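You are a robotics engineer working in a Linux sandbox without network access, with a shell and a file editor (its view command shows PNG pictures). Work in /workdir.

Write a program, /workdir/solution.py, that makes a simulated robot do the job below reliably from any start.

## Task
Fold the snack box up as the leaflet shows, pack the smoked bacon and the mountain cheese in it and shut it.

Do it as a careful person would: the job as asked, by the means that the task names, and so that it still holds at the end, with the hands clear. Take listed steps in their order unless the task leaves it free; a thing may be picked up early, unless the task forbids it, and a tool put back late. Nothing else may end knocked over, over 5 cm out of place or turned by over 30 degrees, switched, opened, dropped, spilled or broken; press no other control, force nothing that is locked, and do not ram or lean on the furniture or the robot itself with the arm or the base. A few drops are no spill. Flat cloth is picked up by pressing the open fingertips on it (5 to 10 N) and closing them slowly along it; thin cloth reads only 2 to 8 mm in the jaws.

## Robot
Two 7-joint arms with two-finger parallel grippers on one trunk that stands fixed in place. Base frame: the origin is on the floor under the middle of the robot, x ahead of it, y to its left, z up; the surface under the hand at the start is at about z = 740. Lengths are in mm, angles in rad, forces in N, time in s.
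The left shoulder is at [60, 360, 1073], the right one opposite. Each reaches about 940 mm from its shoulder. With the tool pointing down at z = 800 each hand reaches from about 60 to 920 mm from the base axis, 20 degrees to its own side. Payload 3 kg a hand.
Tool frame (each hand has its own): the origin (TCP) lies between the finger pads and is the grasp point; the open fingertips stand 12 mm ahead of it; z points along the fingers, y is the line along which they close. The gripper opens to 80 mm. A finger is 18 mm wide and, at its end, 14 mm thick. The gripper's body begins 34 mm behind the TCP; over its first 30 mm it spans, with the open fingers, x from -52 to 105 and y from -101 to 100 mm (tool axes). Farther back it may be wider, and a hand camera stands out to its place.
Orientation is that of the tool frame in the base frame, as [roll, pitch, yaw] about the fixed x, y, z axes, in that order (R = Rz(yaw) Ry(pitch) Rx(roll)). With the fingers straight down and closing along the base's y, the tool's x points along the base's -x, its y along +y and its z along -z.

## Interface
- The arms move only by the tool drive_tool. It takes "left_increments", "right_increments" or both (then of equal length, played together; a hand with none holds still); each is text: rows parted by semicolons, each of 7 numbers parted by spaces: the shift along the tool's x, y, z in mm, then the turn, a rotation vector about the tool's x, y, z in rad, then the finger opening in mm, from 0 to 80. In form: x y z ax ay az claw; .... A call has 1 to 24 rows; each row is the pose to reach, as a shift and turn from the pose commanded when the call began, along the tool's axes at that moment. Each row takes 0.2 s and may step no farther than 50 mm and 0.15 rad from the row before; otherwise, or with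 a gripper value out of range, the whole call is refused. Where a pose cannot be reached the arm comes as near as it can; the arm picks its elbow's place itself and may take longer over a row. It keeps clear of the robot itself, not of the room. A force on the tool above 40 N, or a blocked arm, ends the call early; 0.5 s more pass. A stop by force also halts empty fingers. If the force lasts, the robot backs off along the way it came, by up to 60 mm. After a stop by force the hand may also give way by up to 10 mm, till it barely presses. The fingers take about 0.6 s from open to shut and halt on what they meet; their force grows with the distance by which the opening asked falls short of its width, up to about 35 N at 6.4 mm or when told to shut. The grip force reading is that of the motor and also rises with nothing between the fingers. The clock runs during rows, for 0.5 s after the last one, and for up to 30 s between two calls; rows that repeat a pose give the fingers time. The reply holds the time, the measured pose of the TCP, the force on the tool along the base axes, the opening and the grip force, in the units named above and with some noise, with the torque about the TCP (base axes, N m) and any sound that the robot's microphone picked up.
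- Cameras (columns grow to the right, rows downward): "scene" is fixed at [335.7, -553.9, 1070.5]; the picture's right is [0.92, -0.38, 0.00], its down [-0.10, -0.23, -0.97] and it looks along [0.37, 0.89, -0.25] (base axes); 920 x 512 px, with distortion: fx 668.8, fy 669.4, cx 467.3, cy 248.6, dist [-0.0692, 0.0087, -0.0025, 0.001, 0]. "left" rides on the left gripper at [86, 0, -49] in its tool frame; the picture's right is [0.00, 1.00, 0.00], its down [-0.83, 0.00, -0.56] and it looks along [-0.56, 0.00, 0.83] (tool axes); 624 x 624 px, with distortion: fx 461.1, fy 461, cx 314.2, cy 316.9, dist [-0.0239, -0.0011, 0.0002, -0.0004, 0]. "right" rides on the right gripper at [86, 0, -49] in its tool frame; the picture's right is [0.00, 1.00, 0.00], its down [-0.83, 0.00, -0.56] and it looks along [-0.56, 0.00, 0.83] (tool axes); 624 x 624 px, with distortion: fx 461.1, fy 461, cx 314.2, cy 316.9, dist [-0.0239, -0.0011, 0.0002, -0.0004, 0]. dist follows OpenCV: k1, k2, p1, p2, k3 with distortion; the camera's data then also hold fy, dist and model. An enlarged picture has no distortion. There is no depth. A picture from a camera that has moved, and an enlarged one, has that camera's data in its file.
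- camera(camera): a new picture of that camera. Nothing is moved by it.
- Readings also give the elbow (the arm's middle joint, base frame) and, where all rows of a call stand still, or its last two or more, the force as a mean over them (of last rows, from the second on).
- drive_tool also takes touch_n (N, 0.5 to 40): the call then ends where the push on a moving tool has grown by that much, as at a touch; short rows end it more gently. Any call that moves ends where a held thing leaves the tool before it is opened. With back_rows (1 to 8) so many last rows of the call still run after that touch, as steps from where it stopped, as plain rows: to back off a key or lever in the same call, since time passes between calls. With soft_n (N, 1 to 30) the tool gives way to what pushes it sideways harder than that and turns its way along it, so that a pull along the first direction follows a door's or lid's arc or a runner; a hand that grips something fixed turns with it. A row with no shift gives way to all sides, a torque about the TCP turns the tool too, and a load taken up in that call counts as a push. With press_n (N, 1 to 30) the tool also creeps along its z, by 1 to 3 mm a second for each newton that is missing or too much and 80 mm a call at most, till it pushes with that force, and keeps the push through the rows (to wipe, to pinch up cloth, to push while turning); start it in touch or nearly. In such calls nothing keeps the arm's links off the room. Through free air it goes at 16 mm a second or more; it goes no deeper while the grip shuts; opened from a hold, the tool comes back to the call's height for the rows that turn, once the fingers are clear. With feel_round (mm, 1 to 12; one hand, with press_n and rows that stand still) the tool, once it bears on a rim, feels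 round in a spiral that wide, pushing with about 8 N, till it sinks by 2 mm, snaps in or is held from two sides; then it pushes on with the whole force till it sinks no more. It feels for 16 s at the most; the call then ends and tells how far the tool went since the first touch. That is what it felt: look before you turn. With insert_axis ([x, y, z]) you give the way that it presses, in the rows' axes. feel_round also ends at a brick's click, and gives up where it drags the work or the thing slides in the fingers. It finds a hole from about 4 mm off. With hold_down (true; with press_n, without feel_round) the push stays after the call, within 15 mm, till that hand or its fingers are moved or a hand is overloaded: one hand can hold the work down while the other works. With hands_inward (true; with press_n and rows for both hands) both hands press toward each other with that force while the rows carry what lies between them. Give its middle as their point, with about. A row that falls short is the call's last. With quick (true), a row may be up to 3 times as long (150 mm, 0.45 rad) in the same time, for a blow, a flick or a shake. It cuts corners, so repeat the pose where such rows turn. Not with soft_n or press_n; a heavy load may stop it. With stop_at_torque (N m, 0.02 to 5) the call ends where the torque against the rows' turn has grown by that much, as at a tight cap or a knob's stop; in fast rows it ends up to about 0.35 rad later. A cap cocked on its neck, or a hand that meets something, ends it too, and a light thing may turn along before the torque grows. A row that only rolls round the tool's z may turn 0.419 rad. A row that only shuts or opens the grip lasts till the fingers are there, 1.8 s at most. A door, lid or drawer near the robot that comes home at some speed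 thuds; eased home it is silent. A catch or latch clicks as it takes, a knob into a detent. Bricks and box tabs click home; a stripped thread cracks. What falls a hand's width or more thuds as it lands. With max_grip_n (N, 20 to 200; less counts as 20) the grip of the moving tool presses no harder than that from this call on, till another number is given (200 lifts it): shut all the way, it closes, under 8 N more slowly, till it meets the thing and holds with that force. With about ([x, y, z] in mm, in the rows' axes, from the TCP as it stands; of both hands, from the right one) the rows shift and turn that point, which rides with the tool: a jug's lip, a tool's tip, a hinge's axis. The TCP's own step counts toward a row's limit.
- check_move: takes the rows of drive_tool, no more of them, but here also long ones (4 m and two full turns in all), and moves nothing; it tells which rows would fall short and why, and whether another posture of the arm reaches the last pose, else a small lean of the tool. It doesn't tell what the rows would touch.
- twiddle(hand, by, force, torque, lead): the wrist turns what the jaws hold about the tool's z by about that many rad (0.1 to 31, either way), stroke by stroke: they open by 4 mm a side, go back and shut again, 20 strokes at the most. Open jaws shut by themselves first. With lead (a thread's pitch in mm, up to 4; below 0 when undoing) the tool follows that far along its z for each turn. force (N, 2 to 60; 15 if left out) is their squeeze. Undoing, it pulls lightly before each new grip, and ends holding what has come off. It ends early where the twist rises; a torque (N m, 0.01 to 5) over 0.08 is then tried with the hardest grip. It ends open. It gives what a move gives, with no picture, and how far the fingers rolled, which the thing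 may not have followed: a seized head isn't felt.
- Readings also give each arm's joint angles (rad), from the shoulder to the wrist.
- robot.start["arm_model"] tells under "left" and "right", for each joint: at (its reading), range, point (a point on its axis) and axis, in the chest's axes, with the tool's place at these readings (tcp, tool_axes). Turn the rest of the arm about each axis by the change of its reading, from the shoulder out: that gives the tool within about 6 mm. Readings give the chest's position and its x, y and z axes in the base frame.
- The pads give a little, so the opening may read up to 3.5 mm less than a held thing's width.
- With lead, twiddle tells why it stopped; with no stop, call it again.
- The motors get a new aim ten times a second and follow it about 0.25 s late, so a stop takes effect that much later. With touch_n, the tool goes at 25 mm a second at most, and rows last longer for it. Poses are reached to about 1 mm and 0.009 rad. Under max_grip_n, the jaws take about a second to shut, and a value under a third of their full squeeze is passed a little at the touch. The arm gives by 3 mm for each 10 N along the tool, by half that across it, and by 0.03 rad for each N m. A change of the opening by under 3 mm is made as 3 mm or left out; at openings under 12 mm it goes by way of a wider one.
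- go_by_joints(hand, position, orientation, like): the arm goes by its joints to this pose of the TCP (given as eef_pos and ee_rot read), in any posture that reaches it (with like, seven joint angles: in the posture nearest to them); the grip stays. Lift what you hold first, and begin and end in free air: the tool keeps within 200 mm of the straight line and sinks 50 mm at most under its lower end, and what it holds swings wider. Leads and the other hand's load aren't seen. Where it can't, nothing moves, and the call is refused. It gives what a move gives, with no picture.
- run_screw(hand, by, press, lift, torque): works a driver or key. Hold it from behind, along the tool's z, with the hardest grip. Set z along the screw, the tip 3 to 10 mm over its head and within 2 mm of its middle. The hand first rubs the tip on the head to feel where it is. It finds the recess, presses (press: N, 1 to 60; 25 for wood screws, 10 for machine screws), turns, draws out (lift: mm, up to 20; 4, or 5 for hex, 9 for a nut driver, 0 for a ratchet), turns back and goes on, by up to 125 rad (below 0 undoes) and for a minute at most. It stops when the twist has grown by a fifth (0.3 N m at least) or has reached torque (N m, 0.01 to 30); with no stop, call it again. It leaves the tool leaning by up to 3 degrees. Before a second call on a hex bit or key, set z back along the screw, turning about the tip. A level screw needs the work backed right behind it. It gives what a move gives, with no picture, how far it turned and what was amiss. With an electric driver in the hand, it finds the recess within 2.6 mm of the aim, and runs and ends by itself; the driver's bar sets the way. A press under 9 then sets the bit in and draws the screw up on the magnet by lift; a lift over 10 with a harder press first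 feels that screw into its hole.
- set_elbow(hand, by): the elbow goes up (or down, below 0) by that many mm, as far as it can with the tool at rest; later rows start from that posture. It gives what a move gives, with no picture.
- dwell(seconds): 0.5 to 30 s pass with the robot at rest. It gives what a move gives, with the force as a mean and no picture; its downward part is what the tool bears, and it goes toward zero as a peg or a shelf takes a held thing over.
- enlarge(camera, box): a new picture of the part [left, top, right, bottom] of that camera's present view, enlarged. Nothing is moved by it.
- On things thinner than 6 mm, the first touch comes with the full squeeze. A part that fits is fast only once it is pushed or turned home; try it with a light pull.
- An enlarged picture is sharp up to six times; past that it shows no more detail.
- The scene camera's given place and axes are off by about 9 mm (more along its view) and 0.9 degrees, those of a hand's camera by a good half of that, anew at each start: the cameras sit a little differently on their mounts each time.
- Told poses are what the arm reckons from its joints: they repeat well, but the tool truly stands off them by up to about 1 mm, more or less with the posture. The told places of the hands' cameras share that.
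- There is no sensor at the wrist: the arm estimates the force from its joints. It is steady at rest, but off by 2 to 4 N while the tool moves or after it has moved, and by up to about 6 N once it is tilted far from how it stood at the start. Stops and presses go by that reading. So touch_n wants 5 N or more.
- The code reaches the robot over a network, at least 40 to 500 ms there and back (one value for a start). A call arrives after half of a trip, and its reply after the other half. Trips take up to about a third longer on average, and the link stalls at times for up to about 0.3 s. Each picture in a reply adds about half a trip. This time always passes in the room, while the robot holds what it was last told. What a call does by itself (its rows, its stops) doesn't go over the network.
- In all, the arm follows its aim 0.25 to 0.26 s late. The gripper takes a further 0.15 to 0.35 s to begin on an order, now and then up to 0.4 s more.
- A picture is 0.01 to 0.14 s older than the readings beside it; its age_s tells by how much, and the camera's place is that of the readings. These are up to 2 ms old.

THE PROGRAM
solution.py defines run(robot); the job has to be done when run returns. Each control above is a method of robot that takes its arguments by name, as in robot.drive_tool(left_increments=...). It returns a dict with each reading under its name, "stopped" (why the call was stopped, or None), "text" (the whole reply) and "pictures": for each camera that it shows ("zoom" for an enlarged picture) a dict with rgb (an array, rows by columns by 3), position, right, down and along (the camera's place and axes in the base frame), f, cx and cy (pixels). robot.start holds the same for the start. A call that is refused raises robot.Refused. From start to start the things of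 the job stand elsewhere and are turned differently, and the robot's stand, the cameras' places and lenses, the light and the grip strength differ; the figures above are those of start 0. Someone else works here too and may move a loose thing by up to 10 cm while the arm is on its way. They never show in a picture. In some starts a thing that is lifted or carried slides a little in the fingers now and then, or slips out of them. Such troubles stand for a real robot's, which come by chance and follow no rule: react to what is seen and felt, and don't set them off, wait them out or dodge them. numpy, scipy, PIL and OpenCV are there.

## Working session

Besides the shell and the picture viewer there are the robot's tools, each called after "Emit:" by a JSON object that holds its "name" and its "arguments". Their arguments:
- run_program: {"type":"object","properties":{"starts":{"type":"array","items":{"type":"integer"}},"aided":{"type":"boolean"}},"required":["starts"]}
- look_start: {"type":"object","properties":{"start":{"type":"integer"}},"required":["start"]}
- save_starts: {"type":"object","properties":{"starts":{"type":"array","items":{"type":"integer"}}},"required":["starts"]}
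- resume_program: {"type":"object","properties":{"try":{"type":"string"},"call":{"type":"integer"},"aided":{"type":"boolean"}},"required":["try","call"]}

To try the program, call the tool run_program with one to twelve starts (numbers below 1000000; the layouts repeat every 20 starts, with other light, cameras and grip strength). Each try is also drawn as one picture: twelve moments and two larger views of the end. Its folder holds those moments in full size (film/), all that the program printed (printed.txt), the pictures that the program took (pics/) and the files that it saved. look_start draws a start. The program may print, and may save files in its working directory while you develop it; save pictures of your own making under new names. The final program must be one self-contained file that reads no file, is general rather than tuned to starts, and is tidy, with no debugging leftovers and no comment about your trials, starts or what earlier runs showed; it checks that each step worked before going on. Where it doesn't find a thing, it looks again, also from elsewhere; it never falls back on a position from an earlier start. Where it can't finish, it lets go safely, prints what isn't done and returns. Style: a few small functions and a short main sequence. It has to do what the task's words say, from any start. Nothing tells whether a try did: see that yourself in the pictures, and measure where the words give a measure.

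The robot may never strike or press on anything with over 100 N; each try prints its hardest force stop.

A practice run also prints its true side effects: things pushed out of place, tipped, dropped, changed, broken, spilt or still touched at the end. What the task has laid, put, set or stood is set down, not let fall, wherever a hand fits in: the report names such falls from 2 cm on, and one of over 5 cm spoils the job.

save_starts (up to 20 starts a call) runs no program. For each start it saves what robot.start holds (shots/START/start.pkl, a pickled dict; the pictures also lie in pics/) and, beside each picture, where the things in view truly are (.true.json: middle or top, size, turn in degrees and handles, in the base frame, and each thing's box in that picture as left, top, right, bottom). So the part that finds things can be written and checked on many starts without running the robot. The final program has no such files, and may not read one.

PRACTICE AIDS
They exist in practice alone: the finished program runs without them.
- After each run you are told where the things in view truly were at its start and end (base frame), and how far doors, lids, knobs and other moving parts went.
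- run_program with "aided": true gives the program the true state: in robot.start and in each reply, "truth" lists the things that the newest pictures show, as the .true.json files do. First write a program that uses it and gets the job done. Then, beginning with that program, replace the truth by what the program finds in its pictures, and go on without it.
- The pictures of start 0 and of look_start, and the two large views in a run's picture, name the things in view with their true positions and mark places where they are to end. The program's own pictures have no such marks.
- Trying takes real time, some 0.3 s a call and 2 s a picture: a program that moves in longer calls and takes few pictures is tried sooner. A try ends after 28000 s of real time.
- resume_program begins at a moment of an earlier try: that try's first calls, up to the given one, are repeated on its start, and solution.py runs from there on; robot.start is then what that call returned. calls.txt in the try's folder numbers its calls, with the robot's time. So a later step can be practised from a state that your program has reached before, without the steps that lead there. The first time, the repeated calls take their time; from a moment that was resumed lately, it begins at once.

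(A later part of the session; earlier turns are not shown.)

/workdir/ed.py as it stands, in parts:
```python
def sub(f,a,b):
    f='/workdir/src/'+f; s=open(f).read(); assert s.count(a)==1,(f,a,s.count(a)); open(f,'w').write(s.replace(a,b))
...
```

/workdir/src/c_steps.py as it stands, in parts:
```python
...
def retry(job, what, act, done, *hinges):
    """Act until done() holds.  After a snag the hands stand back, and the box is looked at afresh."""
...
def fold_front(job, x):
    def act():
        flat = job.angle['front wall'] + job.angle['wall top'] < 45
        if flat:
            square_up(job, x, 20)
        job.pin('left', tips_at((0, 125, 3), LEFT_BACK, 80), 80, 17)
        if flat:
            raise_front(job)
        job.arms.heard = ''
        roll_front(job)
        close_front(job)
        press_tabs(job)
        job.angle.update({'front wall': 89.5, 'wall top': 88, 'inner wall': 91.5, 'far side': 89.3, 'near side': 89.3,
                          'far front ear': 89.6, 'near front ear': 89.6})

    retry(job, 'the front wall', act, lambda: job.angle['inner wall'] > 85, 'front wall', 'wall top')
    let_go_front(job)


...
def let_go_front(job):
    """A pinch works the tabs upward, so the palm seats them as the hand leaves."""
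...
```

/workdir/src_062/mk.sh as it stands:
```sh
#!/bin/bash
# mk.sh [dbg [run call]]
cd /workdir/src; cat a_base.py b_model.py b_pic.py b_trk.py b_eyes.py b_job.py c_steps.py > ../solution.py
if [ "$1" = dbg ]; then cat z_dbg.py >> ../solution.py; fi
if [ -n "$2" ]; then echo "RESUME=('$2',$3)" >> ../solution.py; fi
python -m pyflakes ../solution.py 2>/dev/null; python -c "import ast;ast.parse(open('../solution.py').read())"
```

```bash
cd /workdir && cat src/b_job.py src/b_eyes.py
```

```text
class Job(Senses):
    """Adds the moves that all steps share, and knows which hand pins the box."""

    holder = pinned = None

    def expect(self, name, bent_to):
        """A crease springs back by about half."""
        self.angle[name] = np.interp(bent_to, (0, 55, 120, 156), (0, 18, 62, 86))

    def is_at(self, goal, v, slack):
        """Whether the box's middle line, at v, is that near to where it should be."""
        off = inv(goal) @ self.arms.frame
        return np.abs(at(off, (0, v, 0)) - (0, v, 0)).max() < slack and abs(yaw_of(off)) < slack * 0.35

    def release(self):
        self.arms.attempt(**{h: self.arms.rise(h, 100) for h in HANDS}, step=20)
        self.holder = None

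    def park(self, hand):
        arms, rest = self.arms, LEFT_REST if hand == 'left' else RIGHT_REST
        height = self.headroom()
        way = arms.hover(hand, rest, arms.opening[hand], height)[2:]
        if np.abs(way[0][0] - arms.now(hand)).max() > 10:
            arms.attempt(**{hand: arms.rise(hand, height) + way})
        arms.straighten(hand)

    def pin(self, hand, T, opening, force=15):
        """Hold the box down with one hand, unless it does so already."""
        if self.holder == (hand, force) and np.abs(self.pinned - at(self.arms.frame @ T, LENS)).max() < 8:
            return
        self.release()
        self.park('left' if hand == 'right' else 'right')
        self.arms.straighten(hand)
        self.arms.hold(hand, T, opening, force)
        self.holder, self.pinned = (hand, force), at(self.arms.frame @ T, LENS)

    def stand_back(self):
        """Set down or let go of whatever is between the fingers, and take both hands away."""
        arms = self.arms
        for hand in sorted(HANDS, key=lambda hand: hand in (self.holder or ())):
            width = arms.width(hand)
            if arms.opening[hand] == 0 and width > 40:
                arms.attempt(**{hand: [shifted(arms.now(hand), UP * (5 - arms.tip_height(hand)))]}, step=5, touch_n=8)
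            if 1.5 < width < 60:
                arms.attempt(**{hand: [(None, min(width + 24, 66)), None, None]})
            arms.attempt(**{hand: arms.rise(hand, 100)}, step=15)
        self.holder = None
        for hand in HANDS:
            self.park(hand)


# ---------------------------------------------------------------- what is where

FOOD = {'bacon': (57.5, 25, -0.17), 'cheese': (52.5, 26, 0.32)}    # half length, half width, tint
BOARD = block(-75, 75, 95, 0, 8)
STEEP = facing(180, 15, 0)


class Senses:
    """Keeps the box's frame (in arms.frame), its hinge angles and the board's pose up to date."""

    def __init__(self, robot):
        self.robot, self.arms = robot, Arms(robot)
        self.mounts = dict.fromkeys(HANDS, np.zeros(6))
        self.angle = dict.fromkeys(PANELS, 0.)
        self.board = self.board_side = self.last = None

    def picture(self, hand):
        self.last = Picture(hand, self.robot.camera(camera=hand)['pictures'][hand], self.mounts)
        return self.last

    def view(self, hand, R, target, distance):
        """A picture of a point of the table, from no nearer to the trunk than the arm likes."""
        arms = self.arms
        T = arms.frame @ pose(vec(*target[:2], 0) - R @ (LENS + distance * SIGHT), R)
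        T[0, 3] = max(T[0, 3], 380)
        arms.attempt(**{hand: arms.hover(hand, inv(arms.frame) @ T, 80)})
        return self.picture(hand)

    def survey(self):
        """Find the table's edge, the blank and the board, and learn how the cameras sit."""
        arms, pictures = self.arms, []
        for x, y in ((400, 40), (560, 40), (480, 200), (480, -120)):
            arms.attempt(left=[(pose((x, y + 210, 340), STEEP), 80), None],
                         right=[(pose((x, y - 210, 340), STEEP), 80), None])
            pictures += [self.picture(hand) for hand in HANDS]
            arms.edge = table_edge(pictures)
            blank, fit = locate(pictures, warm, [outline(name) for name in PANELS], flat_pose(x, y, 0), 400,
                                range(-90, 91, 3), 5, arms.edge + 22)
            if len(pictures) > 2 and fit > 0.8 and self.find_board(pictures):
                break
        else:
            raise Snag('the blank and the board are not both in sight')
        arms.frame = self.calibrate(blank)
        arms.edge = table_edge(pictures)
        self.find_board(pictures)

    def find_board(self, pictures):
        pictures = [picture for picture in pictures if picture.hand == 'right']
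        cheese, _ = locate(pictures, tinted(FOOD['cheese'][2]), [block(-50, 50, 25, 8, 27)],
                           flat_pose(600, -100, 0), 400, range(0, 180, 15), 5, self.arms.edge + 22)
        self.board, fit = locate(pictures, warm, [BOARD], cheese, 120, range(0, 180, 3), 3, self.arms.edge + 22)
        self.board_side = at(self.board, BOARD)[:, 1].max()
        return fit > 1

    def calibrate(self, blank):
        """Both cameras look at the blank from several sides."""
        views = (('right', facing(180, 15, 270), -40, 360), ('right', facing(130, 20, 270), -80, 280),
                 ('right', facing(250, 15, 270), -80, 280), ('left', STEEP, -40, 360),
                 ('left', facing(110), 100, 300), ('left', STEEP, 240, 320), ('left', LEFT_BACK, 160, 280))
        pictures, arms = [], self.arms
        for hand, R, v, distance in views:
            aside = 'left' if hand == 'right' else 'right'
            arms.attempt(**{aside: [pose((500, 480 if aside == 'left' else -300, 300), STEEP)]})
            pictures.append(self.view(hand, R, at(blank, (0, v, 0)), distance))
        frame = fit_mounts(pictures, blank)
        if np.median([track(picture, frame, self.angle)[2] for picture in pictures]) < 0.6:
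            raise Snag('the blank is not where it was seen')
        return frame

    def look(self, hand, *names):
        """Follow a small move of the box, and measure the named hinges."""
        frame, angle, share = track(self.picture(hand), self.arms.frame, self.angle, names)
        if share < 0.4:
            raise Snag('the box is not where it was')
        self.arms.frame, self.angle = frame, angle

    def find_box(self, *names):
        """Look for the box from high up, wherever it has got to, and measure the named hinges."""
        parts = [at(T, outline(name)) for name, T in panel_poses(self.angle).items()]
        for v, distance in ((50, 240 + 1.2 * self.headroom()), (160, 500), (-60, 500)):
            picture = self.view('left', STEEP, (0, v), distance)
            guess, _ = locate([picture], warm, parts, self.arms.frame, 150, range(-45, 46, 3), 4, self.arms.edge + 22)
            frame, angle, share = max((track(picture, start, self.angle, names, 20) for start in (self.arms.frame, guess)),
                                      key=lambda found: found[2])
            if share > 0.5:
                self.arms.frame, self.angle = frame, angle
                return
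        raise GiveUp('finding the box')

    def headroom(self):
        """A height at which the fingertips pass over all of the box."""
        return max(100, 35 + max(at(T, outline(name))[:, 2].max() for name, T in panel_poses(self.angle).items()))

    def support(self, T):
        """The height of what lies under a pose: the box's floor, the board or the table."""
        for frame, size, height in ((self.arms.frame, (90, 90), 3), (self.board, (75, 95), 8)):
            if (np.abs(at(inv(frame), T[:3, 3])[:2]) < size).all():
                return height
        return 0

    def see_food(self, name, guess):
        """The pose of a pack's underside in the last picture, if it is near the guess.  A pack is
        known by its two coloured ends, on either side of the label."""
        length, width, tint = FOOD[name]
        T = flat_pose(*(self.arms.frame @ guess)[:2, 3], 0)
        for reach, turns, cell in ((200, range(0, 180, 6), 3), (15, range(-6, 7, 2), 1.5)):
            z = self.support(T)
            ends = [block(a, b, width, z, z + 19) for a, b in ((-length, -31), (31, length))]
            T, fit = locate([self.last], tinted(tint), ends, T, reach, turns, cell, self.arms.edge)
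        return inv(self.arms.frame) @ shifted(T, UP * z) if fit > 0.7 else None

    def find_food(self, name):
        """Look for a pack on the board, then in the box and round about."""
        board = inv(self.arms.frame) @ self.board
        for guess, distance in ((board, 300), (np.eye(4), 300), (shifted(board, (60, -80, 0)), 420),
                                (shifted(board, (-60, 80, 0)), 420)):
            self.view('right', STEEP, guess[:3, 3], distance)
            food = self.see_food(name, guess)
            if food is not None:
                return food
        raise GiveUp('finding the ' + name)
```

```bash
cd /workdir && python - <<'E'
from ed import *
sub('src/c_steps.py',"""'far front ear': 89.6, 'near front ear': 89.6})

    retry(job, 'the front wall', act, lambda: job.angle['inner wall'] > 85, 'front wall', 'wall top')
    let_go_front(job)
""","""'far front ear': 89.6, 'near front ear': 89.6})
        let_go_front(job)

    retry(job, 'the front wall', act, lambda: job.angle['inner wall'] > 85, 'front wall', 'wall top')
""")
sub('src/b_eyes.py',"if share > 0.5:","if share > 0.47:")
E
src/mk.sh dbg; cat src/z_dbg.py; cat fr2.py
```

```text
# ================================================================ DEV ONLY
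import pickle,sys,time
np.set_printoptions(precision=1, suppress=True, linewidth=200)
RESUME=STOP=None
class Logged:
    def __init__(s,r): s.r=r; s.start=r.start; s.f=open('calls.pkl','wb'); s.n=0; s.Refused=r.Refused; s.t=0; s.last={}
    def __getattr__(s,name):
        def call(**k):
            if s.n>900: raise RuntimeError('too many calls')
            R=getattr(s.r,name)(**k); s.n+=1; s.t=R.get('t',s.t); s.last=R
            fr=sys._getframe(1); st=[]
            while fr and fr.f_code.co_name!='run': st.append(fr.f_code.co_name); fr=fr.f_back
            st=[x for x in st[::-1] if x not in('retry','go','drive','act','attempt','<lambda>','d_retry','d_look','d_find_box','d_picture')]
            odd=[l for l in R['text'].split('\n') if ('out of reach' in l or 'leant' in l or 'heard' in l or 'stopped' in l)]
            if odd: print('  c%d'%s.n,'/'.join(st[-2:]),' | '.join(odd).replace(' out of reach, approached as far as the arm can','').replace('; the commanded pose is now the measured one','').replace(' (the readings are from after the stop)','')[:170])
            pickle.dump(dict(n=s.n,name=name,where=st,args=k,reply={a:b for a,b in R.items() if a!='pictures'}),s.f); s.f.flush()
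            return R
        return call
def short(n):
    return n.replace('snack box ','').replace('left','near').replace('right','far').replace('lid wing','wing').replace('lid flap','flap').replace('smoked ','').replace('mountain ','').replace('picnic ','')
ab=lambda n:''.join(w[0] for w in n.split())+('g' if 'wing' in n else '')
def true_frame(T):
    b=T['snack box']; yaw=b['yaw']; P=[b['centre'][:2]]; Q=[(0,0)]
    for n,q in (('near side',(-91.5,0)),('far side',(91.5,0)),('front wall',(0,-96.5)),('back wall',(0,96.5))):
        if n in T: P.append(T[n]['pivot'][:2]); Q.append(q)
    if 'back wall' in T and abs(T['back wall']['now'])<3 and 'lid' in T:
        P.append(T['lid']['pivot'][:2]); Q.append((0,144.5))
        if abs(T['lid']['now'])<3:
            P.append(T['lid']['centre'][:2]); Q.append((0,236.3))
            if 'flap' in T: P.append(T['flap']['pivot'][:2]); Q.append((0,327.5))
    P=np.array(P,float);Q=np.array(Q,float)
    if len(P)>=3:
        p=P-P.mean(0);q=Q-Q.mean(0); y=np.degrees(np.arctan2((q[:,0]*p[:,1]-q[:,1]*p[:,0]).sum(),(p*q).sum()))
        yaw=np.clip(y,yaw-.5,yaw+.5)
    return flat_pose(*(P-Q@turn(UP,yaw)[:2,:2].T).mean(0),yaw)
D=dict(n=0,T={},share=0)
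o_init,o_picture,o_look,o_find_box,o_retry,o_track,o_find_things,o_see=Senses.__init__,Senses.picture,Senses.look,Senses.find_box,retry,track,find_things,Senses.see_food
def d_init(s,robot):
    o_init(s,Logged(robot)); D['log']=open('looks.pkl','wb'); D['st']=open('states.pkl','wb')
def d_picture(s,hand):
    P=o_picture(s,hand); T=D['T']={short(t['name']):t for t in s.robot.last.get('truth',[])}; p=dict(P.data); p['rgb']=cv2.imencode('.png',p['rgb'])[1]
    fr=sys._getframe(1); st=[]; names=()
    while fr and fr.f_code.co_name!='run':
        st.append(fr.f_code.co_name); names=names or fr.f_locals.get('names',()); fr=fr.f_back
    tag='cal' if 'calibrate' in st else 'survey' if 'survey' in st else 'find' if 'find_box' in st else 'look' if 'look' in st else 'food'
    pickle.dump(dict(hand=hand,names=names,tag=tag,where=st,call=s.robot.n,pic=p,prior=(s.arms.frame,dict(s.angle)),mounts=dict(s.mounts),edge=s.arms.edge,board=s.board,truth=T,frame=true_frame(T) if 'snack box' in T else None,
        angle={**s.angle,**{n:t['now'] for n,t in T.items() if n in PANELS and 'now' in t}},tool={h:s.arms.measured(h) for h in HANDS},width={h:s.arms.width(h) for h in HANDS},t=s.robot.t),D['log']); D['log'].flush()
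    D['n']+=1; D['share']=0; return P
def track(*a,**k):
    r=o_track(*a,**k); D['share']=max(D['share'],r[2]); return r
def report(s,kind,F0,names,ok):
    T,F=D['T'],s.arms.frame; d=inv(F0)@F; out=[]; q=at(inv(F),s.last.camera()[:3,3])*(0,1,0); q[1]=np.clip(q[1],-100,300)
    if np.abs(at(d,q)-q).max()>5 or abs(yaw_of(d))>2: out.append('moved %s'%np.r_[(at(d,q)-q)[:2],yaw_of(d)])
    if 'snack box' in T:
        G=true_frame(T); e=np.r_[(at(F,q)-at(G,q))[:2],yaw_of(inv(G)@F)]
        if np.abs(e[:2]).max()>2.5 or abs(e[2])>1.3: out.append('ERR %s'%e)
    for n in NAMES[1:]:
        t=T.get(n,{}).get('now')
        if n in names or (t is not None and abs(t-s.angle[n])>12 and D.get(n)!=round(t/6)): out.append('%s=%.0f'%(ab(n),s.angle[n])+('' if t is None else '(%.0f)'%t)); D[n]=t and round(t/6)
    if out or not ok or D['share']<.6: print('%3.0f c%d #%d %s%s %.2f'%(s.robot.t,s.robot.n,D['n']-1,kind,'' if ok else ' FAILED',D['share']),*out)
def d_look(s,hand,*names):
    F0,ok=s.arms.frame,False
    try: o_look(s,hand,*names); ok=True
    finally: report(s,hand[0],F0,names,ok)
def d_find_box(s,*names):
    F0,ok=s.arms.frame,False
    try: o_find_box(s,*names); ok=True
    finally: report(s,'find',F0,names,ok)
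def d_see(s,name,guess):
    f=o_see(s,name,guess); t=D['T'].get(name)
    if f is None: print('   #%d no'%(D['n']-1),name)
    elif t:
        G=s.arms.frame@f; e=np.r_[G[:2,3]-t['centre'][:2],(yaw_of(G)-t['yaw']+90)%180-90]
        if np.abs(e).max()>3.5: print('   #%d'%(D['n']-1),name,'ERR',e)
    return f
KEEP=('mounts','angle','board','board_side','pinned','holder'); KEEPA=('frame','edge','aim','opening','reply')
def restore(job):
    f=open('/workdir/runs/%s/states.pkl'%RESUME[0],'rb')
    while True:
        st=pickle.load(f)
        if st['n']==RESUME[1]: break
    for k in KEEP: setattr(job,k,st.get(k))
    for k in KEEPA: setattr(job.arms,k,st['arms'][k])
    if np.ndim(job.pinned)==2: job.pinned=at(job.pinned,LENS)
    job.robot.n=st['n']; D['skip']=st['what']
def d_retry(job,what,*a):
    if D.get('skip'):
        if what!=D['skip']: return
        D['skip']=None
    pickle.dump(dict(n=job.robot.n,what=what,arms={k:getattr(job.arms,k) for k in KEEPA},**{k:getattr(job,k) for k in KEEP}),D['st']); D['st'].flush()
    D.setdefault('steps',[]).append('%s c%d'%(''.join(w[0] for w in what.split() if w!='the'),job.robot.n))
    o_retry(job,what,*a)
    if what==STOP: raise SystemExit
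def find_things(job):
    if RESUME: return restore(job)
    o_find_things(job); F=job.arms.frame
    print('%3.0f c%d edge %.0f'%(job.robot.t,job.robot.n,job.arms.edge),'blank',np.r_[F[:2,3],yaw_of(F)],'board',np.r_[job.board[:2,3],yaw_of(job.board)]); report(job,'cal',F,(),True)
Senses.__init__,Senses.picture,Senses.look,Senses.find_box,Senses.see_food,retry=d_init,d_picture,d_look,d_find_box,d_see,d_retry
o_run=run
def run(robot):
    try: o_run(robot)
    except SystemExit: pass
    finally: print('steps:',', '.join(D.get('steps',[])))
# chain angles through the front-wall step
import sys,glob,numpy as np; from calls import load
for d in sorted(sum((glob.glob('runs/'+g) for g in sys.argv[2:]),[])):
    try: C=load(d+'/calls.pkl')
    except FileNotFoundError: continue
    out=[]
    for c in C:
        w=c['where'][-1] if c['where'] else ''
        if w in sys.argv[1].split(',') and c['name']=='drive_tool':
            r=c['reply']; T={t['name'].replace('snack box ',''):t for t in r['truth']}; g=lambda n:'%.0f'%T[n]['now'] if n in T else '-'
            if g('front wall') in('0','-0'): out.append('sides %s,%s'%(g('left side'),g('right side'))); continue
            out.append('%s,%s,%s e%.0f f%.0f,%.0f%s'%(g('front wall'),g('wall top'),g('inner wall'),max(T.get(n,{}).get('now',0) for n in('left front ear','right front ear')),*r['right_contact_force'][1:],'!' if r['stopped'] else '*' if 'click' in r['text'] else ''))
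    if out: print(d[5:],' | '.join(out[:int(__import__('os').environ.get('N',6))]))Traceback (most recent call last):
  File "<stdin>", line 2, in <module>
  File "/workdir/ed.py", line 2, in sub
    f='/workdir/src/'+f; s=open(f).read(); assert s.count(a)==1,(f,a,s.count(a)); open(f,'w').write(s.replace(a,b))
                           ~~~~^^^
FileNotFoundError: [Errno 2] No such file or directory: '/workdir/src/src/c_steps.py'
```

Emit:
{"name": "run_program", "arguments": {"starts": [8,11,15,16,18,19,12,17], "aided": true}}

```text
start 8: the program ran to its end; ended at 865 s after 359 calls; force stops 0; side effects: none; picture: runs/068_start8/film.png
truly, at the start (base frame, mm): snack box middle [484.0, 273.0, 741.0], turned 31.0 degrees; smoked bacon middle [544.0, -63.0, 757.0], turned -103.0 degrees; snack box inside top [483.0, 274.0, 743.0], turned 31.0 degrees; mountain cheese middle [454.0, -42.0, 757.0], turned -103.0 degrees; picnic board middle [499.0, -52.0, 744.0], turned -103.0 degrees; snack box right side middle [583.0, 332.0, 741.0], turned to 0.0 degrees (shut 90.0, open 0.0); snack box back wall middle [422.0, 377.0, 741.0], turned to -0.0 degrees (shut 90.0, open 0.0); snack box right back ear middle [522.0, 435.0, 741.0], turned to 0.0 degrees (shut 90.0, open 0.0); snack box left side middle [384.0, 214.0, 741.0], turned to 0.0 degrees (shut 90.0, open 0.0); snack box left back ear middle [323.0, 318.0, 741.0], turned to 0.0 degrees (shut 90.0, open 0.0); snack box front wall middle [545.0, 169.0, 741.0], turned to -0.0 degrees (shut 90.0, open 0.0); snack box lid middle [364.0, 476.0, 741.0], turned to -0.0 degrees (shut 90.0, open 0.0); snack box right front ear middle [646.0, 226.0, 741.0], turned to -0.0 degrees (shut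 90.0, open 0.0); snack box right lid wing middle [453.0, 533.0, 741.0], turned to 0.0 degrees (shut 90.0, open 0.0); snack box wall top middle [559.0, 145.0, 741.0], turned to -0.0 degrees (shut 90.0, open 0.0); leaflet middle [784.0, 251.0, 873.0], turned -93.0 degrees
truly, at the end (base frame, mm): snack box middle [486.0, 167.0, 741.0], turned -2.0 degrees; snack box inside top [486.0, 169.0, 743.0], turned -2.0 degrees; picnic board middle [499.0, -52.0, 744.0], turned -103.0 degrees; snack box wall top middle [482.0, 74.0, 790.0], turned to 89.5 degrees (shut 90.0, open 0.0); snack box front wall middle [482.0, 71.0, 766.0], turned to 89.4 degrees (shut 90.0, open 0.0); snack box inner wall middle [483.0, 78.0, 766.0], turned to 89.6 degrees (shut 90.0, open 0.0); snack box lid flap middle [483.0, 81.0, 768.0], turned to 89.1 degrees (shut 90.0, open 0.0); snack box left front ear middle [420.0, 76.0, 766.0], turned to 89.6 degrees (shut 90.0, open 0.0); snack box lid middle [486.0, 173.0, 788.0], turned to 91.0 degrees (shut 90.0, open 0.0); snack box right lid wing middle [572.0, 167.0, 770.0], turned to 90.3 degrees (shut 90.0, open 0.0); snack box left lid wing middle [398.0, 173.0, 770.0], turned to 88.3 degrees (shut 90.0, open 0.0); snack box left side middle [394.0, 171.0, 766.0], turned to 89.2 degrees (shut 90.0, open 0.0); snack box right side middle [577.0, 164.0, 766.0], turned to 89.2 degrees (shut 90.0, open 0.0); snack box back wall middle [489.0, 264.0, 766.0], turned to 89.6 degrees (shut 90.0, open 0.0); snack box left back ear middle [424.0, 263.0, 766.0], turned to 89.6 degrees (shut 90.0, open 0.0); red t-shirt middle [830.0, 714.0, 768.0], its own corners (two of the hem, then the upper outer ends) [[825.0, 654.0, 776.0], [805.0, 707.0,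 741.0], [841.0, 767.0, 741.0], [867.0, 613.0, 755.0]], the middle of its top edge [891.0, 713.0, 743.0], 20% lying open
truly, parts that move: snack box right side turns from 90 (shut) to 0 (open) degrees: 0 at the start, 0 to 141.8 on the way, 89.2 at the end; snack box back wall turns from 90 (shut) to 0 (open) degrees: -0 at the start, -0.1 to 90.5 on the way, 89.6 at the end; snack box right back ear turns from 90 (shut) to 0 (open) degrees: 0 at the start, -15.9 to 142.7 on the way, 89.6 at the end; snack box left side turns from 90 (shut) to 0 (open) degrees: 0 at the start, 0 to 146.7 on the way, 89.2 at the end; snack box left back ear turns from 90 (shut) to 0 (open) degrees: 0 at the start, -24.5 to 146.7 on the way, 89.6 at the end; snack box front wall turns from 90 (shut) to 0 (open) degrees: -0 at the start, -0 to 92.2 on the way, 89.4 at the end; snack box lid turns from 90 (shut) to 0 (open) degrees: -0 at the start, -0.1 to 91 on the way, 91 at the end; snack box right front ear turns from 90 (shut) to 0 (open) degrees: -0 at the start, -15.9 to 144.9 on the way, 89.6 at the end
 42 c27 edge 312 blank [483.9 273.1  30.6] board [499. -52.  75.]
 75 c38 #12 find 0.74 moved [4.6 2.7 5. ]
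150 c68 #16 l 0.58 fs=83(83)
258 c109 #21 l 0.61 ns=85(86) nfe=0(-13)
  c112 park/straighten left hand: row 1
275 c117 #22 l 0.77 nbe=-9(-11)
294 c124 #23 l 0.48 nbe=80(85)
297 c126 #24 l 0.73 fbe=-4(-4)
315 c132 #25 l 0.67 fbe=76(83)
328 c139 #26 r 0.62 ffe=-4(-4)
346 c145 #27 r 0.74 ffe=83(84)
349 c147 #28 r 0.75 nfe=-11(-13)
368 c154 #29 r 0.60 nfe=85(86)
  c178 fold_front/close_front stopped in row 4 (right hand): the held thing left the tool
  c193 fold_front/press_tabs heard: click, click
496 c214 #33 r 0.59
546 c233 #35 l 0.73 fwg=90(90)
556 c237 #36 r 0.59
627 c266 #39 l 0.74 moved [ 8.5 -3.1 -2. ] nwg=89(88)
671 c286 #41 l 0.80 f=64(64)
728 c310 #45 find 0.75 bw=23 l=4(9)
   #48 bacon ERR [3.5 1.6 1. ]
848 c354 #52 find 0.82 bw=90(90) l=91(91)
  c356 park/straighten left hand: row 1
864 c359 #54 r 0.65 l=91(91)
The box is folded, packed and shut.
steps: fs c27, sub c27, ns c68, sub c68, nbe c109, fbe c124, ffe c132, nfe c145, fw c154, fw c201, sb c201, nw c233, sb c233, f c266, rl c286, pb c310, pc c323, sl c335

start 11: the program ran to its end; ended at 842 s after 348 calls; force stops 0; side effects: none; picture: runs/068_start11/film.png
truly, at the start (base frame, mm): snack box middle [611.0, 36.0, 741.0], turned -7.0 degrees; smoked bacon middle [656.0, -256.0, 757.0], turned -76.0 degrees; snack box inside top [611.0, 38.0, 743.0], turned -7.0 degrees; mountain cheese middle [567.0, -278.0, 757.0], turned -76.0 degrees; snack box left back ear middle [510.0, 169.0, 741.0], turned to 0.0 degrees (shut 90.0, open 0.0); snack box back wall middle [625.0, 156.0, 741.0], turned to -0.0 degrees (shut 90.0, open 0.0); picnic board middle [611.0, -267.0, 744.0], turned -76.0 degrees; snack box left side middle [496.0, 50.0, 741.0], turned to 0.0 degrees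 (shut 90.0, open 0.0); snack box left lid wing middle [534.0, 287.0, 741.0], turned to 0.0 degrees (shut 90.0, open 0.0); snack box lid middle [639.0, 271.0, 741.0], turned to 0.0 degrees (shut 90.0, open 0.0); snack box inner wall middle [590.0, -138.0, 741.0], turned to 0.0 degrees (shut 90.0, open 0.0); snack box left front ear middle [482.0, -72.0, 741.0], turned to -0.0 degrees (shut 90.0, open 0.0); snack box wall top middle [593.0, -111.0, 741.0], turned to -0.0 degrees (shut 90.0, open 0.0); snack box right back ear middle [740.0, 142.0, 741.0], turned to 0.0 degrees (shut 90.0, open 0.0); snack box right side middle [726.0, 23.0, 741.0], turned to 0.0 degrees (shut 90.0, open 0.0); snack box front wall middle [597.0, -84.0, 741.0], turned to -0.0 degrees (shut 90.0, open 0.0)
truly, at the end (base frame, mm): snack box middle [514.0, -50.0, 741.0], turned -2.0 degrees; smoked bacon middle [656.0, -256.0, 757.0], turned -76.0 degrees; snack box inside top [514.0, -49.0, 743.0], turned -2.0 degrees; mountain cheese middle [567.0, -278.0, 757.0], turned -76.0 degrees; snack box lid flap middle [523.0, 258.0, 855.0], turned to 62.8 degrees (shut 90.0, open 0.0); picnic board middle [611.0, -267.0, 744.0], turned -76.0 degrees; snack box wall top middle [511.0, -144.0, 790.0], turned to 87.6 degrees (shut 90.0, open 0.0); snack box front wall middle [511.0, -147.0, 766.0], turned to 89.4 degrees (shut 90.0, open 0.0); snack box inner wall middle [511.0, -140.0, 766.0], turned to 91.6 degrees (shut 90.0, open 0.0); snack box left front ear middle [448.0, -142.0, 766.0], turned to 89.6 degrees (shut 90.0, open 0.0); snack box lid middle [521.0, 174.0, 799.0], turned to -1.5 degrees (shut 90.0, open 0.0); snack box right lid wing middle [608.0, 166.0, 817.0], turned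 to 88.3 degrees (shut 90.0, open 0.0); snack box left lid wing middle [434.0, 172.0, 817.0], turned to 91.4 degrees (shut 90.0, open 0.0); snack box right side middle [606.0, -53.0, 766.0], turned to 89.2 degrees (shut 90.0, open 0.0); snack box left side middle [422.0, -48.0, 766.0], turned to 89.2 degrees (shut 90.0, open 0.0); snack box back wall middle [517.0, 68.0, 752.0], turned to 25.2 degrees (shut 90.0, open 0.0)
truly, parts that move: snack box left back ear turns from 90 (shut) to 0 (open) degrees: 0 at the start, -26.4 to 143.4 on the way, 83.1 at the end; snack box back wall turns from 90 (shut) to 0 (open) degrees: -0 at the start, -0.6 to 26.2 on the way, 25.2 at the end; snack box left side turns from 90 (shut) to 0 (open) degrees: 0 at the start, 0 to 146.4 on the way, 89.2 at the end; snack box left lid wing turns from 90 (shut) to 0 (open) degrees: 0 at the start, -0.1 to 155.8 on the way, 91.4 at the end; snack box lid turns from 90 (shut) to 0 (open) degrees: 0 at the start, -1.5 to 12.3 on the way, -1.5 at the end; snack box inner wall turns from 90 (shut) to 0 (open) degrees: 0 at the start, 0 to 108.3 on the way, 91.6 at the end; snack box left front ear turns from 90 (shut) to 0 (open) degrees: -0 at the start, -27.9 to 146.6 on the way, 89.6 at the end; snack box wall top turns from 90 (shut) to 0 (open) degrees: -0 at the start, -0 to 96.9 on the way, 87.6 at the end
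 41 c27 edge 411 blank [609.8  37.8  -6.9] board [ 610. -267.  -78.]
129 c57 #14 l 0.75 moved [-11.1   1.    1.1] fs=82(81)
188 c81 #16 l 0.85 moved [ 5.4 -3.5 -1.2]
212 c88 #17 l 0.65 ns=86(86) nfe=0(-13)
228 c95 #18 l 0.74 nbe=-11(-12)
246 c102 #19 l 0.61 nbe=83(83)
249 c104 #20 l 0.78 fbe=-2(-1)
267 c110 #21 l 0.73 fbe=83(85)
280 c117 #22 r 0.56 ffe=0(-1)
298 c123 #23 r 0.68 ERR [-0.3  2.6 -0.5] ffe=84(85)
301 c125 #24 r 0.63 ERR [-2.8  1.7  0.2] nfe=-11(-13)
319 c132 #25 r 0.48 nfe=84(85)
  c156 fold_front/close_front stopped in row 4 (right hand): the held thing left the tool
  c163 fold_front/close_front stopped in row 3 (right hand): the held thing left the tool
  c165 fold_front/press_tabs heard: click, click
483 c205 #31 l 0.84 fwg=90(88)
535 c225 #33 l 0.74 nwg=92(91)
580 c245 #35 l 0.86 f=61(63)
637 c269 #39 find 0.65 bw=10 l=0(-1)
659 c276 #41 l FAILED 0.05
raising the lid: the box is not where it was
674 c284 #42 find 0.66 bw=4(26) l=0(-1)
698 c291 #44 l FAILED 0.06 ERR [-2.5  1.1  0.3]
raising the lid: the box is not where it was
713 c299 #45 find 0.67 bw=0(25) l=0(-1)
737 c306 #47 l FAILED 0.07
raising the lid: the box is not where it was
752 c314 #48 find 0.63 bw=0(25) l=0(-1)
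774 c321 #50 l FAILED 0.07 ERR [-2.8  1.6  0.3]
raising the lid: the box is not where it was
789 c329 #51 find 0.61 bw=0(25) l=0(-1)
813 c336 #53 l FAILED 0.07
raising the lid: the box is not where it was
828 c344 #54 find 0.61 bw=0(25) l=0(-2)
Not done: raising the lid, and all that follows it.
steps: fs c27, sub c27, ns c57, nbe c88, fbe c102, ffe c110, nfe c123, fw c132, fw c173, sb c173, nw c205, f c225, rl c245

start 15: the program ran to its end; ended at 973 s after 422 calls; force stops 0; side effects: none; picture: runs/068_start15/film.png
truly, at the start (base frame, mm): snack box middle [609.0, 96.0, 741.0], turned 9.0 degrees; smoked bacon middle [670.0, -207.0, 757.0], turned -91.0 degrees; snack box inside top [609.0, 98.0, 743.0], turned 9.0 degrees; mountain cheese middle [578.0, -205.0, 757.0], turned -91.0 degrees; snack box left back ear middle [476.0, 196.0, 741.0], turned to 0.0 degrees (shut 90.0, open 0.0); snack box back wall middle [590.0, 215.0, 741.0], turned to -0.0 degrees (shut 90.0, open 0.0); snack box left side middle [495.0, 77.0, 741.0], turned to 0.0 degrees (shut 90.0, open 0.0); snack box left lid wing middle [466.0, 315.0, 741.0], turned to 0.0 degrees (shut 90.0, open 0.0); snack box lid middle [571.0, 329.0, 741.0], turned to 0.0 degrees (shut 90.0, open 0.0); snack box right back ear middle [704.0, 233.0, 741.0], turned to 0.0 degrees (shut 90.0, open 0.0); snack box right side middle [723.0, 114.0, 741.0], turned to 0.0 degrees (shut 90.0, open 0.0); snack box front wall middle [628.0, -23.0, 741.0], turned to -0.0 degrees (shut 90.0, open 0.0); snack box left front ear middle [515.0, -43.0, 741.0], turned to -0.0 degrees (shut 90.0, open 0.0); snack box wall top middle [633.0, -50.0, 741.0], turned to -0.0 degrees (shut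 90.0, open 0.0); picnic board middle [624.0, -206.0, 744.0], turned -91.0 degrees; snack box right lid wing middle [675.0, 349.0, 741.0], turned to 0.0 degrees (shut 90.0, open 0.0)
truly, at the end (base frame, mm): snack box middle [522.0, 132.0, 742.0], turned 2.0 degrees; smoked bacon middle [671.0, -207.0, 757.0], turned -91.0 degrees; snack box inside top [522.0, 134.0, 743.0], turned 2.0 degrees; mountain cheese middle [578.0, -205.0, 757.0], turned -91.0 degrees; snack box inner wall middle [528.0, -36.0, 762.0], turned to -0.6 degrees (shut 90.0, open 0.0); snack box lid flap middle [510.0, 480.0, 742.0], turned to 0.0 degrees (shut 90.0, open 0.0); snack box wall top middle [527.0, -15.0, 745.0], turned to 39.0 degrees (shut 90.0, open 0.0); picnic board middle [624.0, -206.0, 744.0], turned -91.0 degrees; snack box front wall middle [526.0, 12.0, 742.0], turned to 1.0 degrees (shut 90.0, open 0.0); snack box right front ear middle [593.0, 38.0, 771.0], turned to 83.4 degrees (shut 90.0, open 0.0); snack box left front ear middle [459.0, 36.0, 770.0], turned to 87.3 degrees (shut 90.0, open 0.0); snack box lid middle [514.0, 369.0, 741.0], turned to 0.0 degrees (shut 90.0, open 0.0); snack box left lid wing middle [408.0, 368.0, 742.0], turned to 0.1 degrees (shut 90.0, open 0.0); snack box right lid wing middle [619.0, 375.0, 742.0], turned to 0.1 degrees (shut 90.0, open 0.0); snack box left side middle [427.0, 129.0, 765.0], turned to 81.5 degrees (shut 90.0, open 0.0); snack box right side middle [618.0, 136.0, 765.0], turned to 78.9 degrees (shut 90.0, open 0.0)
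truly, parts that move: snack box left back ear turns from 90 (shut) to 0 (open) degrees: 0 at the start, -26.4 to 145.3 on the way, 83.7 at the end; snack box back wall turns from 90 (shut) to 0 (open) degrees: -0 at the start, -0 to -0 on the way, -0 at the end; snack box left side turns from 90 (shut) to 0 (open) degrees: 0 at the start, 0 to 146.9 on the way, 81.5 at the end; snack box left lid wing turns from 90 (shut) to 0 (open) degrees: 0 at the start, 0 to 0.1 on the way, 0.1 at the end; snack box lid turns from 90 (shut) to 0 (open) degrees: 0 at the start, -0.1 to 0.1 on the way, 0 at the end; snack box right back ear turns from 90 (shut) to 0 (open) degrees: 0 at the start, -18.1 to 143.9 on the way, 82.8 at the end; snack box right side turns from 90 (shut) to 0 (open) degrees: 0 at the start, 0 to 142.7 on the way, 78.9 at the end; snack box front wall turns from 90 (shut) to 0 (open) degrees: -0 at the start, -0 to 16.4 on the way, 1 at the end
 40 c27 edge 411 blank [608.4  96.9   9.2] board [ 626. -204.   90.]
 69 c37 #12 find 0.73 moved [1.9 1.5 2.1]
123 c57 #14 l 0.60 fs=83(84)
  c60 pin/straighten right hand: row 1
205 c89 #17 l 0.60 moved [-0.4 -1.2 -2.8] ERR [-5.1  1.6 -1. ] ns=73(86) nfe=0(-13)
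208 c91 #18 l 0.60 ERR [-4.9  0.5 -1. ]
231 c98 #19 l 0.59 ERR [-5.   0.3 -1.2] ns=73(87) nbe=0(-12)
233 c100 #20 l 0.58 ERR [-4.8 -0.  -1.2]
256 c107 #21 l 0.58 ERR [-5.1  0.2 -1.1] ns=73(87)
258 c109 #22 l 0.58 ERR [-5.1 -0.  -1.2]
281 c116 #23 l 0.50 ERR [-5.4  1.4 -1.1] ns=93(87)
296 c123 #24 l 0.68 nbe=-13(-12)
314 c130 #25 l 0.51 nbe=84(84)
317 c132 #26 l 0.77 fbe=-6(-6)
334 c138 #27 l 0.58 fbe=82(83)
347 c145 #28 r 0.57 ffe=-5(-6)
364 c151 #29 r 0.75 ffe=83(84)
367 c153 #30 r 0.50 moved [-9.2 -1.1 -0.8] ERR [-8.4  0.9 -1.1] nfe=-9(-13)
385 c160 #31 r 0.57 moved [7.9 1.1 1.2] nfe=87(88)
the front wall: the double wall does not close
497 c213 #33 find 0.56 fw=4(1) wt=55(49)
the front wall: the double wall does not close
583 c253 #34 find 0.52 fw=0(1) wt=55(45)
the front wall: the double wall does not close
673 c293 #35 find 0.53 fw=0(1) wt=53(43)
the front wall: the double wall does not close
770 c335 #37 find 0.65 fw=0(1) wt=52(40)
the front wall: the double wall does not close
867 c377 #39 find 0.66 fw=0(1) wt=52(40)
the front wall: the double wall does not close
961 c419 #41 find 0.65 fw=0(1) wt=51(39)
Not done: the front wall, and all that follows it.
steps: fs c27, sub c27, ns c57, nbe c116, fbe c130, ffe c138, nfe c151, fw c160

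start 16: the program ran to its end; ended at 930 s after 337 calls; force stops 0; side effects: none; picture: runs/068_start16/film.png
truly, at the start (base frame, mm): snack box middle [634.0, 102.0, 741.0], turned -4.0 degrees; smoked bacon middle [644.0, -223.0, 757.0], turned -98.0 degrees; snack box inside top [634.0, 103.0, 743.0], turned -4.0 degrees; mountain cheese middle [553.0, -210.0, 757.0], turned -98.0 degrees; snack box back wall middle [642.0, 222.0, 741.0], turned to -0.0 degrees (shut 90.0, open 0.0); snack box left back ear middle [527.0, 229.0, 741.0], turned to 0.0 degrees (shut 90.0, open 0.0); snack box right back ear middle [757.0, 214.0, 741.0], turned to 0.0 degrees (shut 90.0, open 0.0); snack box lid middle [649.0, 338.0, 741.0], turned to 0.0 degrees (shut 90.0, open 0.0); snack box left side middle [519.0, 109.0, 741.0], turned to 0.0 degrees (shut 90.0, open 0.0); snack box right side middle [749.0, 94.0, 741.0], turned to 0.0 degrees (shut 90.0, open 0.0); snack box left lid wing middle [544.0, 348.0, 741.0], turned to 0.0 degrees (shut 90.0, open 0.0); snack box right lid wing middle [755.0, 334.0, 741.0], turned to 0.0 degrees (shut 90.0, open 0.0); picnic board middle [598.0, -217.0, 744.0], turned -98.0 degrees; leaflet middle [918.0, 111.0, 873.0], turned -94.0 degrees; snack box front wall middle [626.0, -19.0, 741.0], turned to -0.0 degrees (shut 90.0, open 0.0); snack box lid flap middle [656.0, 448.0, 741.0], turned to 0.0 degrees (shut 90.0, open 0.0)
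truly, at the end (base frame, mm): snack box middle [511.0, -2.0, 741.0], turned 0.0 degrees; snack box inside top [511.0, 0.0, 743.0], turned 0.0 degrees; snack box wall top middle [511.0, -95.0, 790.0], turned to 89.3 degrees (shut 90.0, open 0.0); snack box front wall middle [511.0, -99.0, 766.0], turned to 89.4 degrees (shut 90.0, open 0.0); picnic board middle [598.0, -217.0, 744.0], turned -98.0 degrees; snack box inner wall middle [511.0, -91.0, 766.0], turned to 89.8 degrees (shut 90.0, open 0.0); snack box lid flap middle [511.0, -88.0, 764.0], turned to 87.6 degrees (shut 90.0, open 0.0); snack box left front ear middle [449.0, -96.0, 766.0], turned to 89.6 degrees (shut 90.0, open 0.0); snack box lid middle [511.0, 4.0, 787.0], turned to 92.5 degrees (shut 90.0, open 0.0); snack box right lid wing middle [597.0, 2.0, 768.0], turned to 91.4 degrees (shut 90.0, open 0.0); snack box left lid wing middle [424.0, 1.0, 768.0], turned to 91.8 degrees (shut 90.0, open 0.0); snack box right side middle [603.0, -1.0, 766.0], turned to 89.4 degrees (shut 90.0, open 0.0); snack box left side middle [419.0, -2.0, 766.0], turned to 89.4 degrees (shut 90.0, open 0.0); snack box back wall middle [510.0, 95.0, 766.0], turned to 89.3 degrees (shut 90.0, open 0.0); snack box left back ear middle [445.0, 91.0, 766.0], turned to 89.5 degrees (shut 90.0, open 0.0)
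truly, parts that move: snack box back wall turns from 90 (shut) to 0 (open) degrees: -0 at the start, -0.3 to 90.5 on the way, 89.3 at the end; snack box left back ear turns from 90 (shut) to 0 (open) degrees: 0 at the start, -25.1 to 143.1 on the way, 89.5 at the end; snack box right back ear turns from 90 (shut) to 0 (open) degrees: 0 at the start, -20.6 to 144.5 on the way, 89.6 at the end; snack box lid turns from 90 (shut) to 0 (open) degrees: 0 at the start, -1.3 to 92.5 on the way, 92.5 at the end; snack box left side turns from 90 (shut) to 0 (open) degrees: 0 at the start, -0.1 to 146.6 on the way, 89.4 at the end; snack box right side turns from 90 (shut) to 0 (open) degrees: 0 at the start, 0 to 143.6 on the way, 89.4 at the end; snack box left lid wing turns from 90 (shut) to 0 (open) degrees: 0 at the start, -0.3 to 155.9 on the way, 91.8 at the end; snack box right lid wing turns from 90 (shut) to 0 (open) degrees: 0 at the start, 0 to 155.5 on the way, 91.4 at the end
 51 c27 edge 411 blank [633.7 102.9  -3.7] board [ 595. -215.  -99.]
147 c57 #14 l 0.49 fs=85(84)
  c60 pin/straighten right hand: row 1
216 c82 #16 l 0.79 moved [ 7.5 -4.  -2.2]
242 c89 #17 l 0.66 ns=87(86) nfe=0(-13)
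260 c96 #18 l 0.83 nbe=-10(-11)
281 c103 #19 l 0.67 nbe=85(84)
285 c105 #20 l 0.79 fbe=-8(-8)
307 c112 #21 l 0.73 fbe=84(85)
323 c119 #22 r 0.58 ffe=-7(-8)
344 c126 #23 r 0.67 ERR [ 1.1  2.5 -0.3] ffe=85(86)
348 c128 #24 r 0.51 ERR [-2.9  2.8  0.9] nfe=-14(-13)
369 c135 #25 r 0.47 ERR [-0.4  2.6 -0. ] nfe=85(86)
  c168 fold_front/press_tabs heard: click, click
475 c176 #27 r 0.60
503 c189 #29 r 0.49
559 c208 #31 l 0.77 fwg=91(92)
579 c215 #32 l 0.59
619 c228 #33 l 0.64 nwg=93(92)
670 c248 #35 l 0.85 f=63(64)
680 c252 #36 r 0.48
728 c269 #38 r 0.48
736 c272 #39 find 0.74 bw=23 l=3(-1)
  c293 pack stopped in row 11 (right hand): the held thing left the tool
packing the cheese: stopped in row 11 (right hand): the held thing left the tool; the commanded pose is now the measured one
912 c333 #50 find 0.81 bw=90(89) l=92(92)
928 c337 #52 r 0.64 l=93(92)
The box is folded, packed and shut.
steps: fs c27, sub c27, ns c57, nbe c89, fbe c103, ffe c112, nfe c126, fw c135, fw c176, sb c176, nw c208, f c228, rl c248, pb c272, pc c285, sl c314

start 18: the program ran to its end; ended at 788 s after 324 calls; force stops 0; side effects: none; picture: runs/068_start18/film.png
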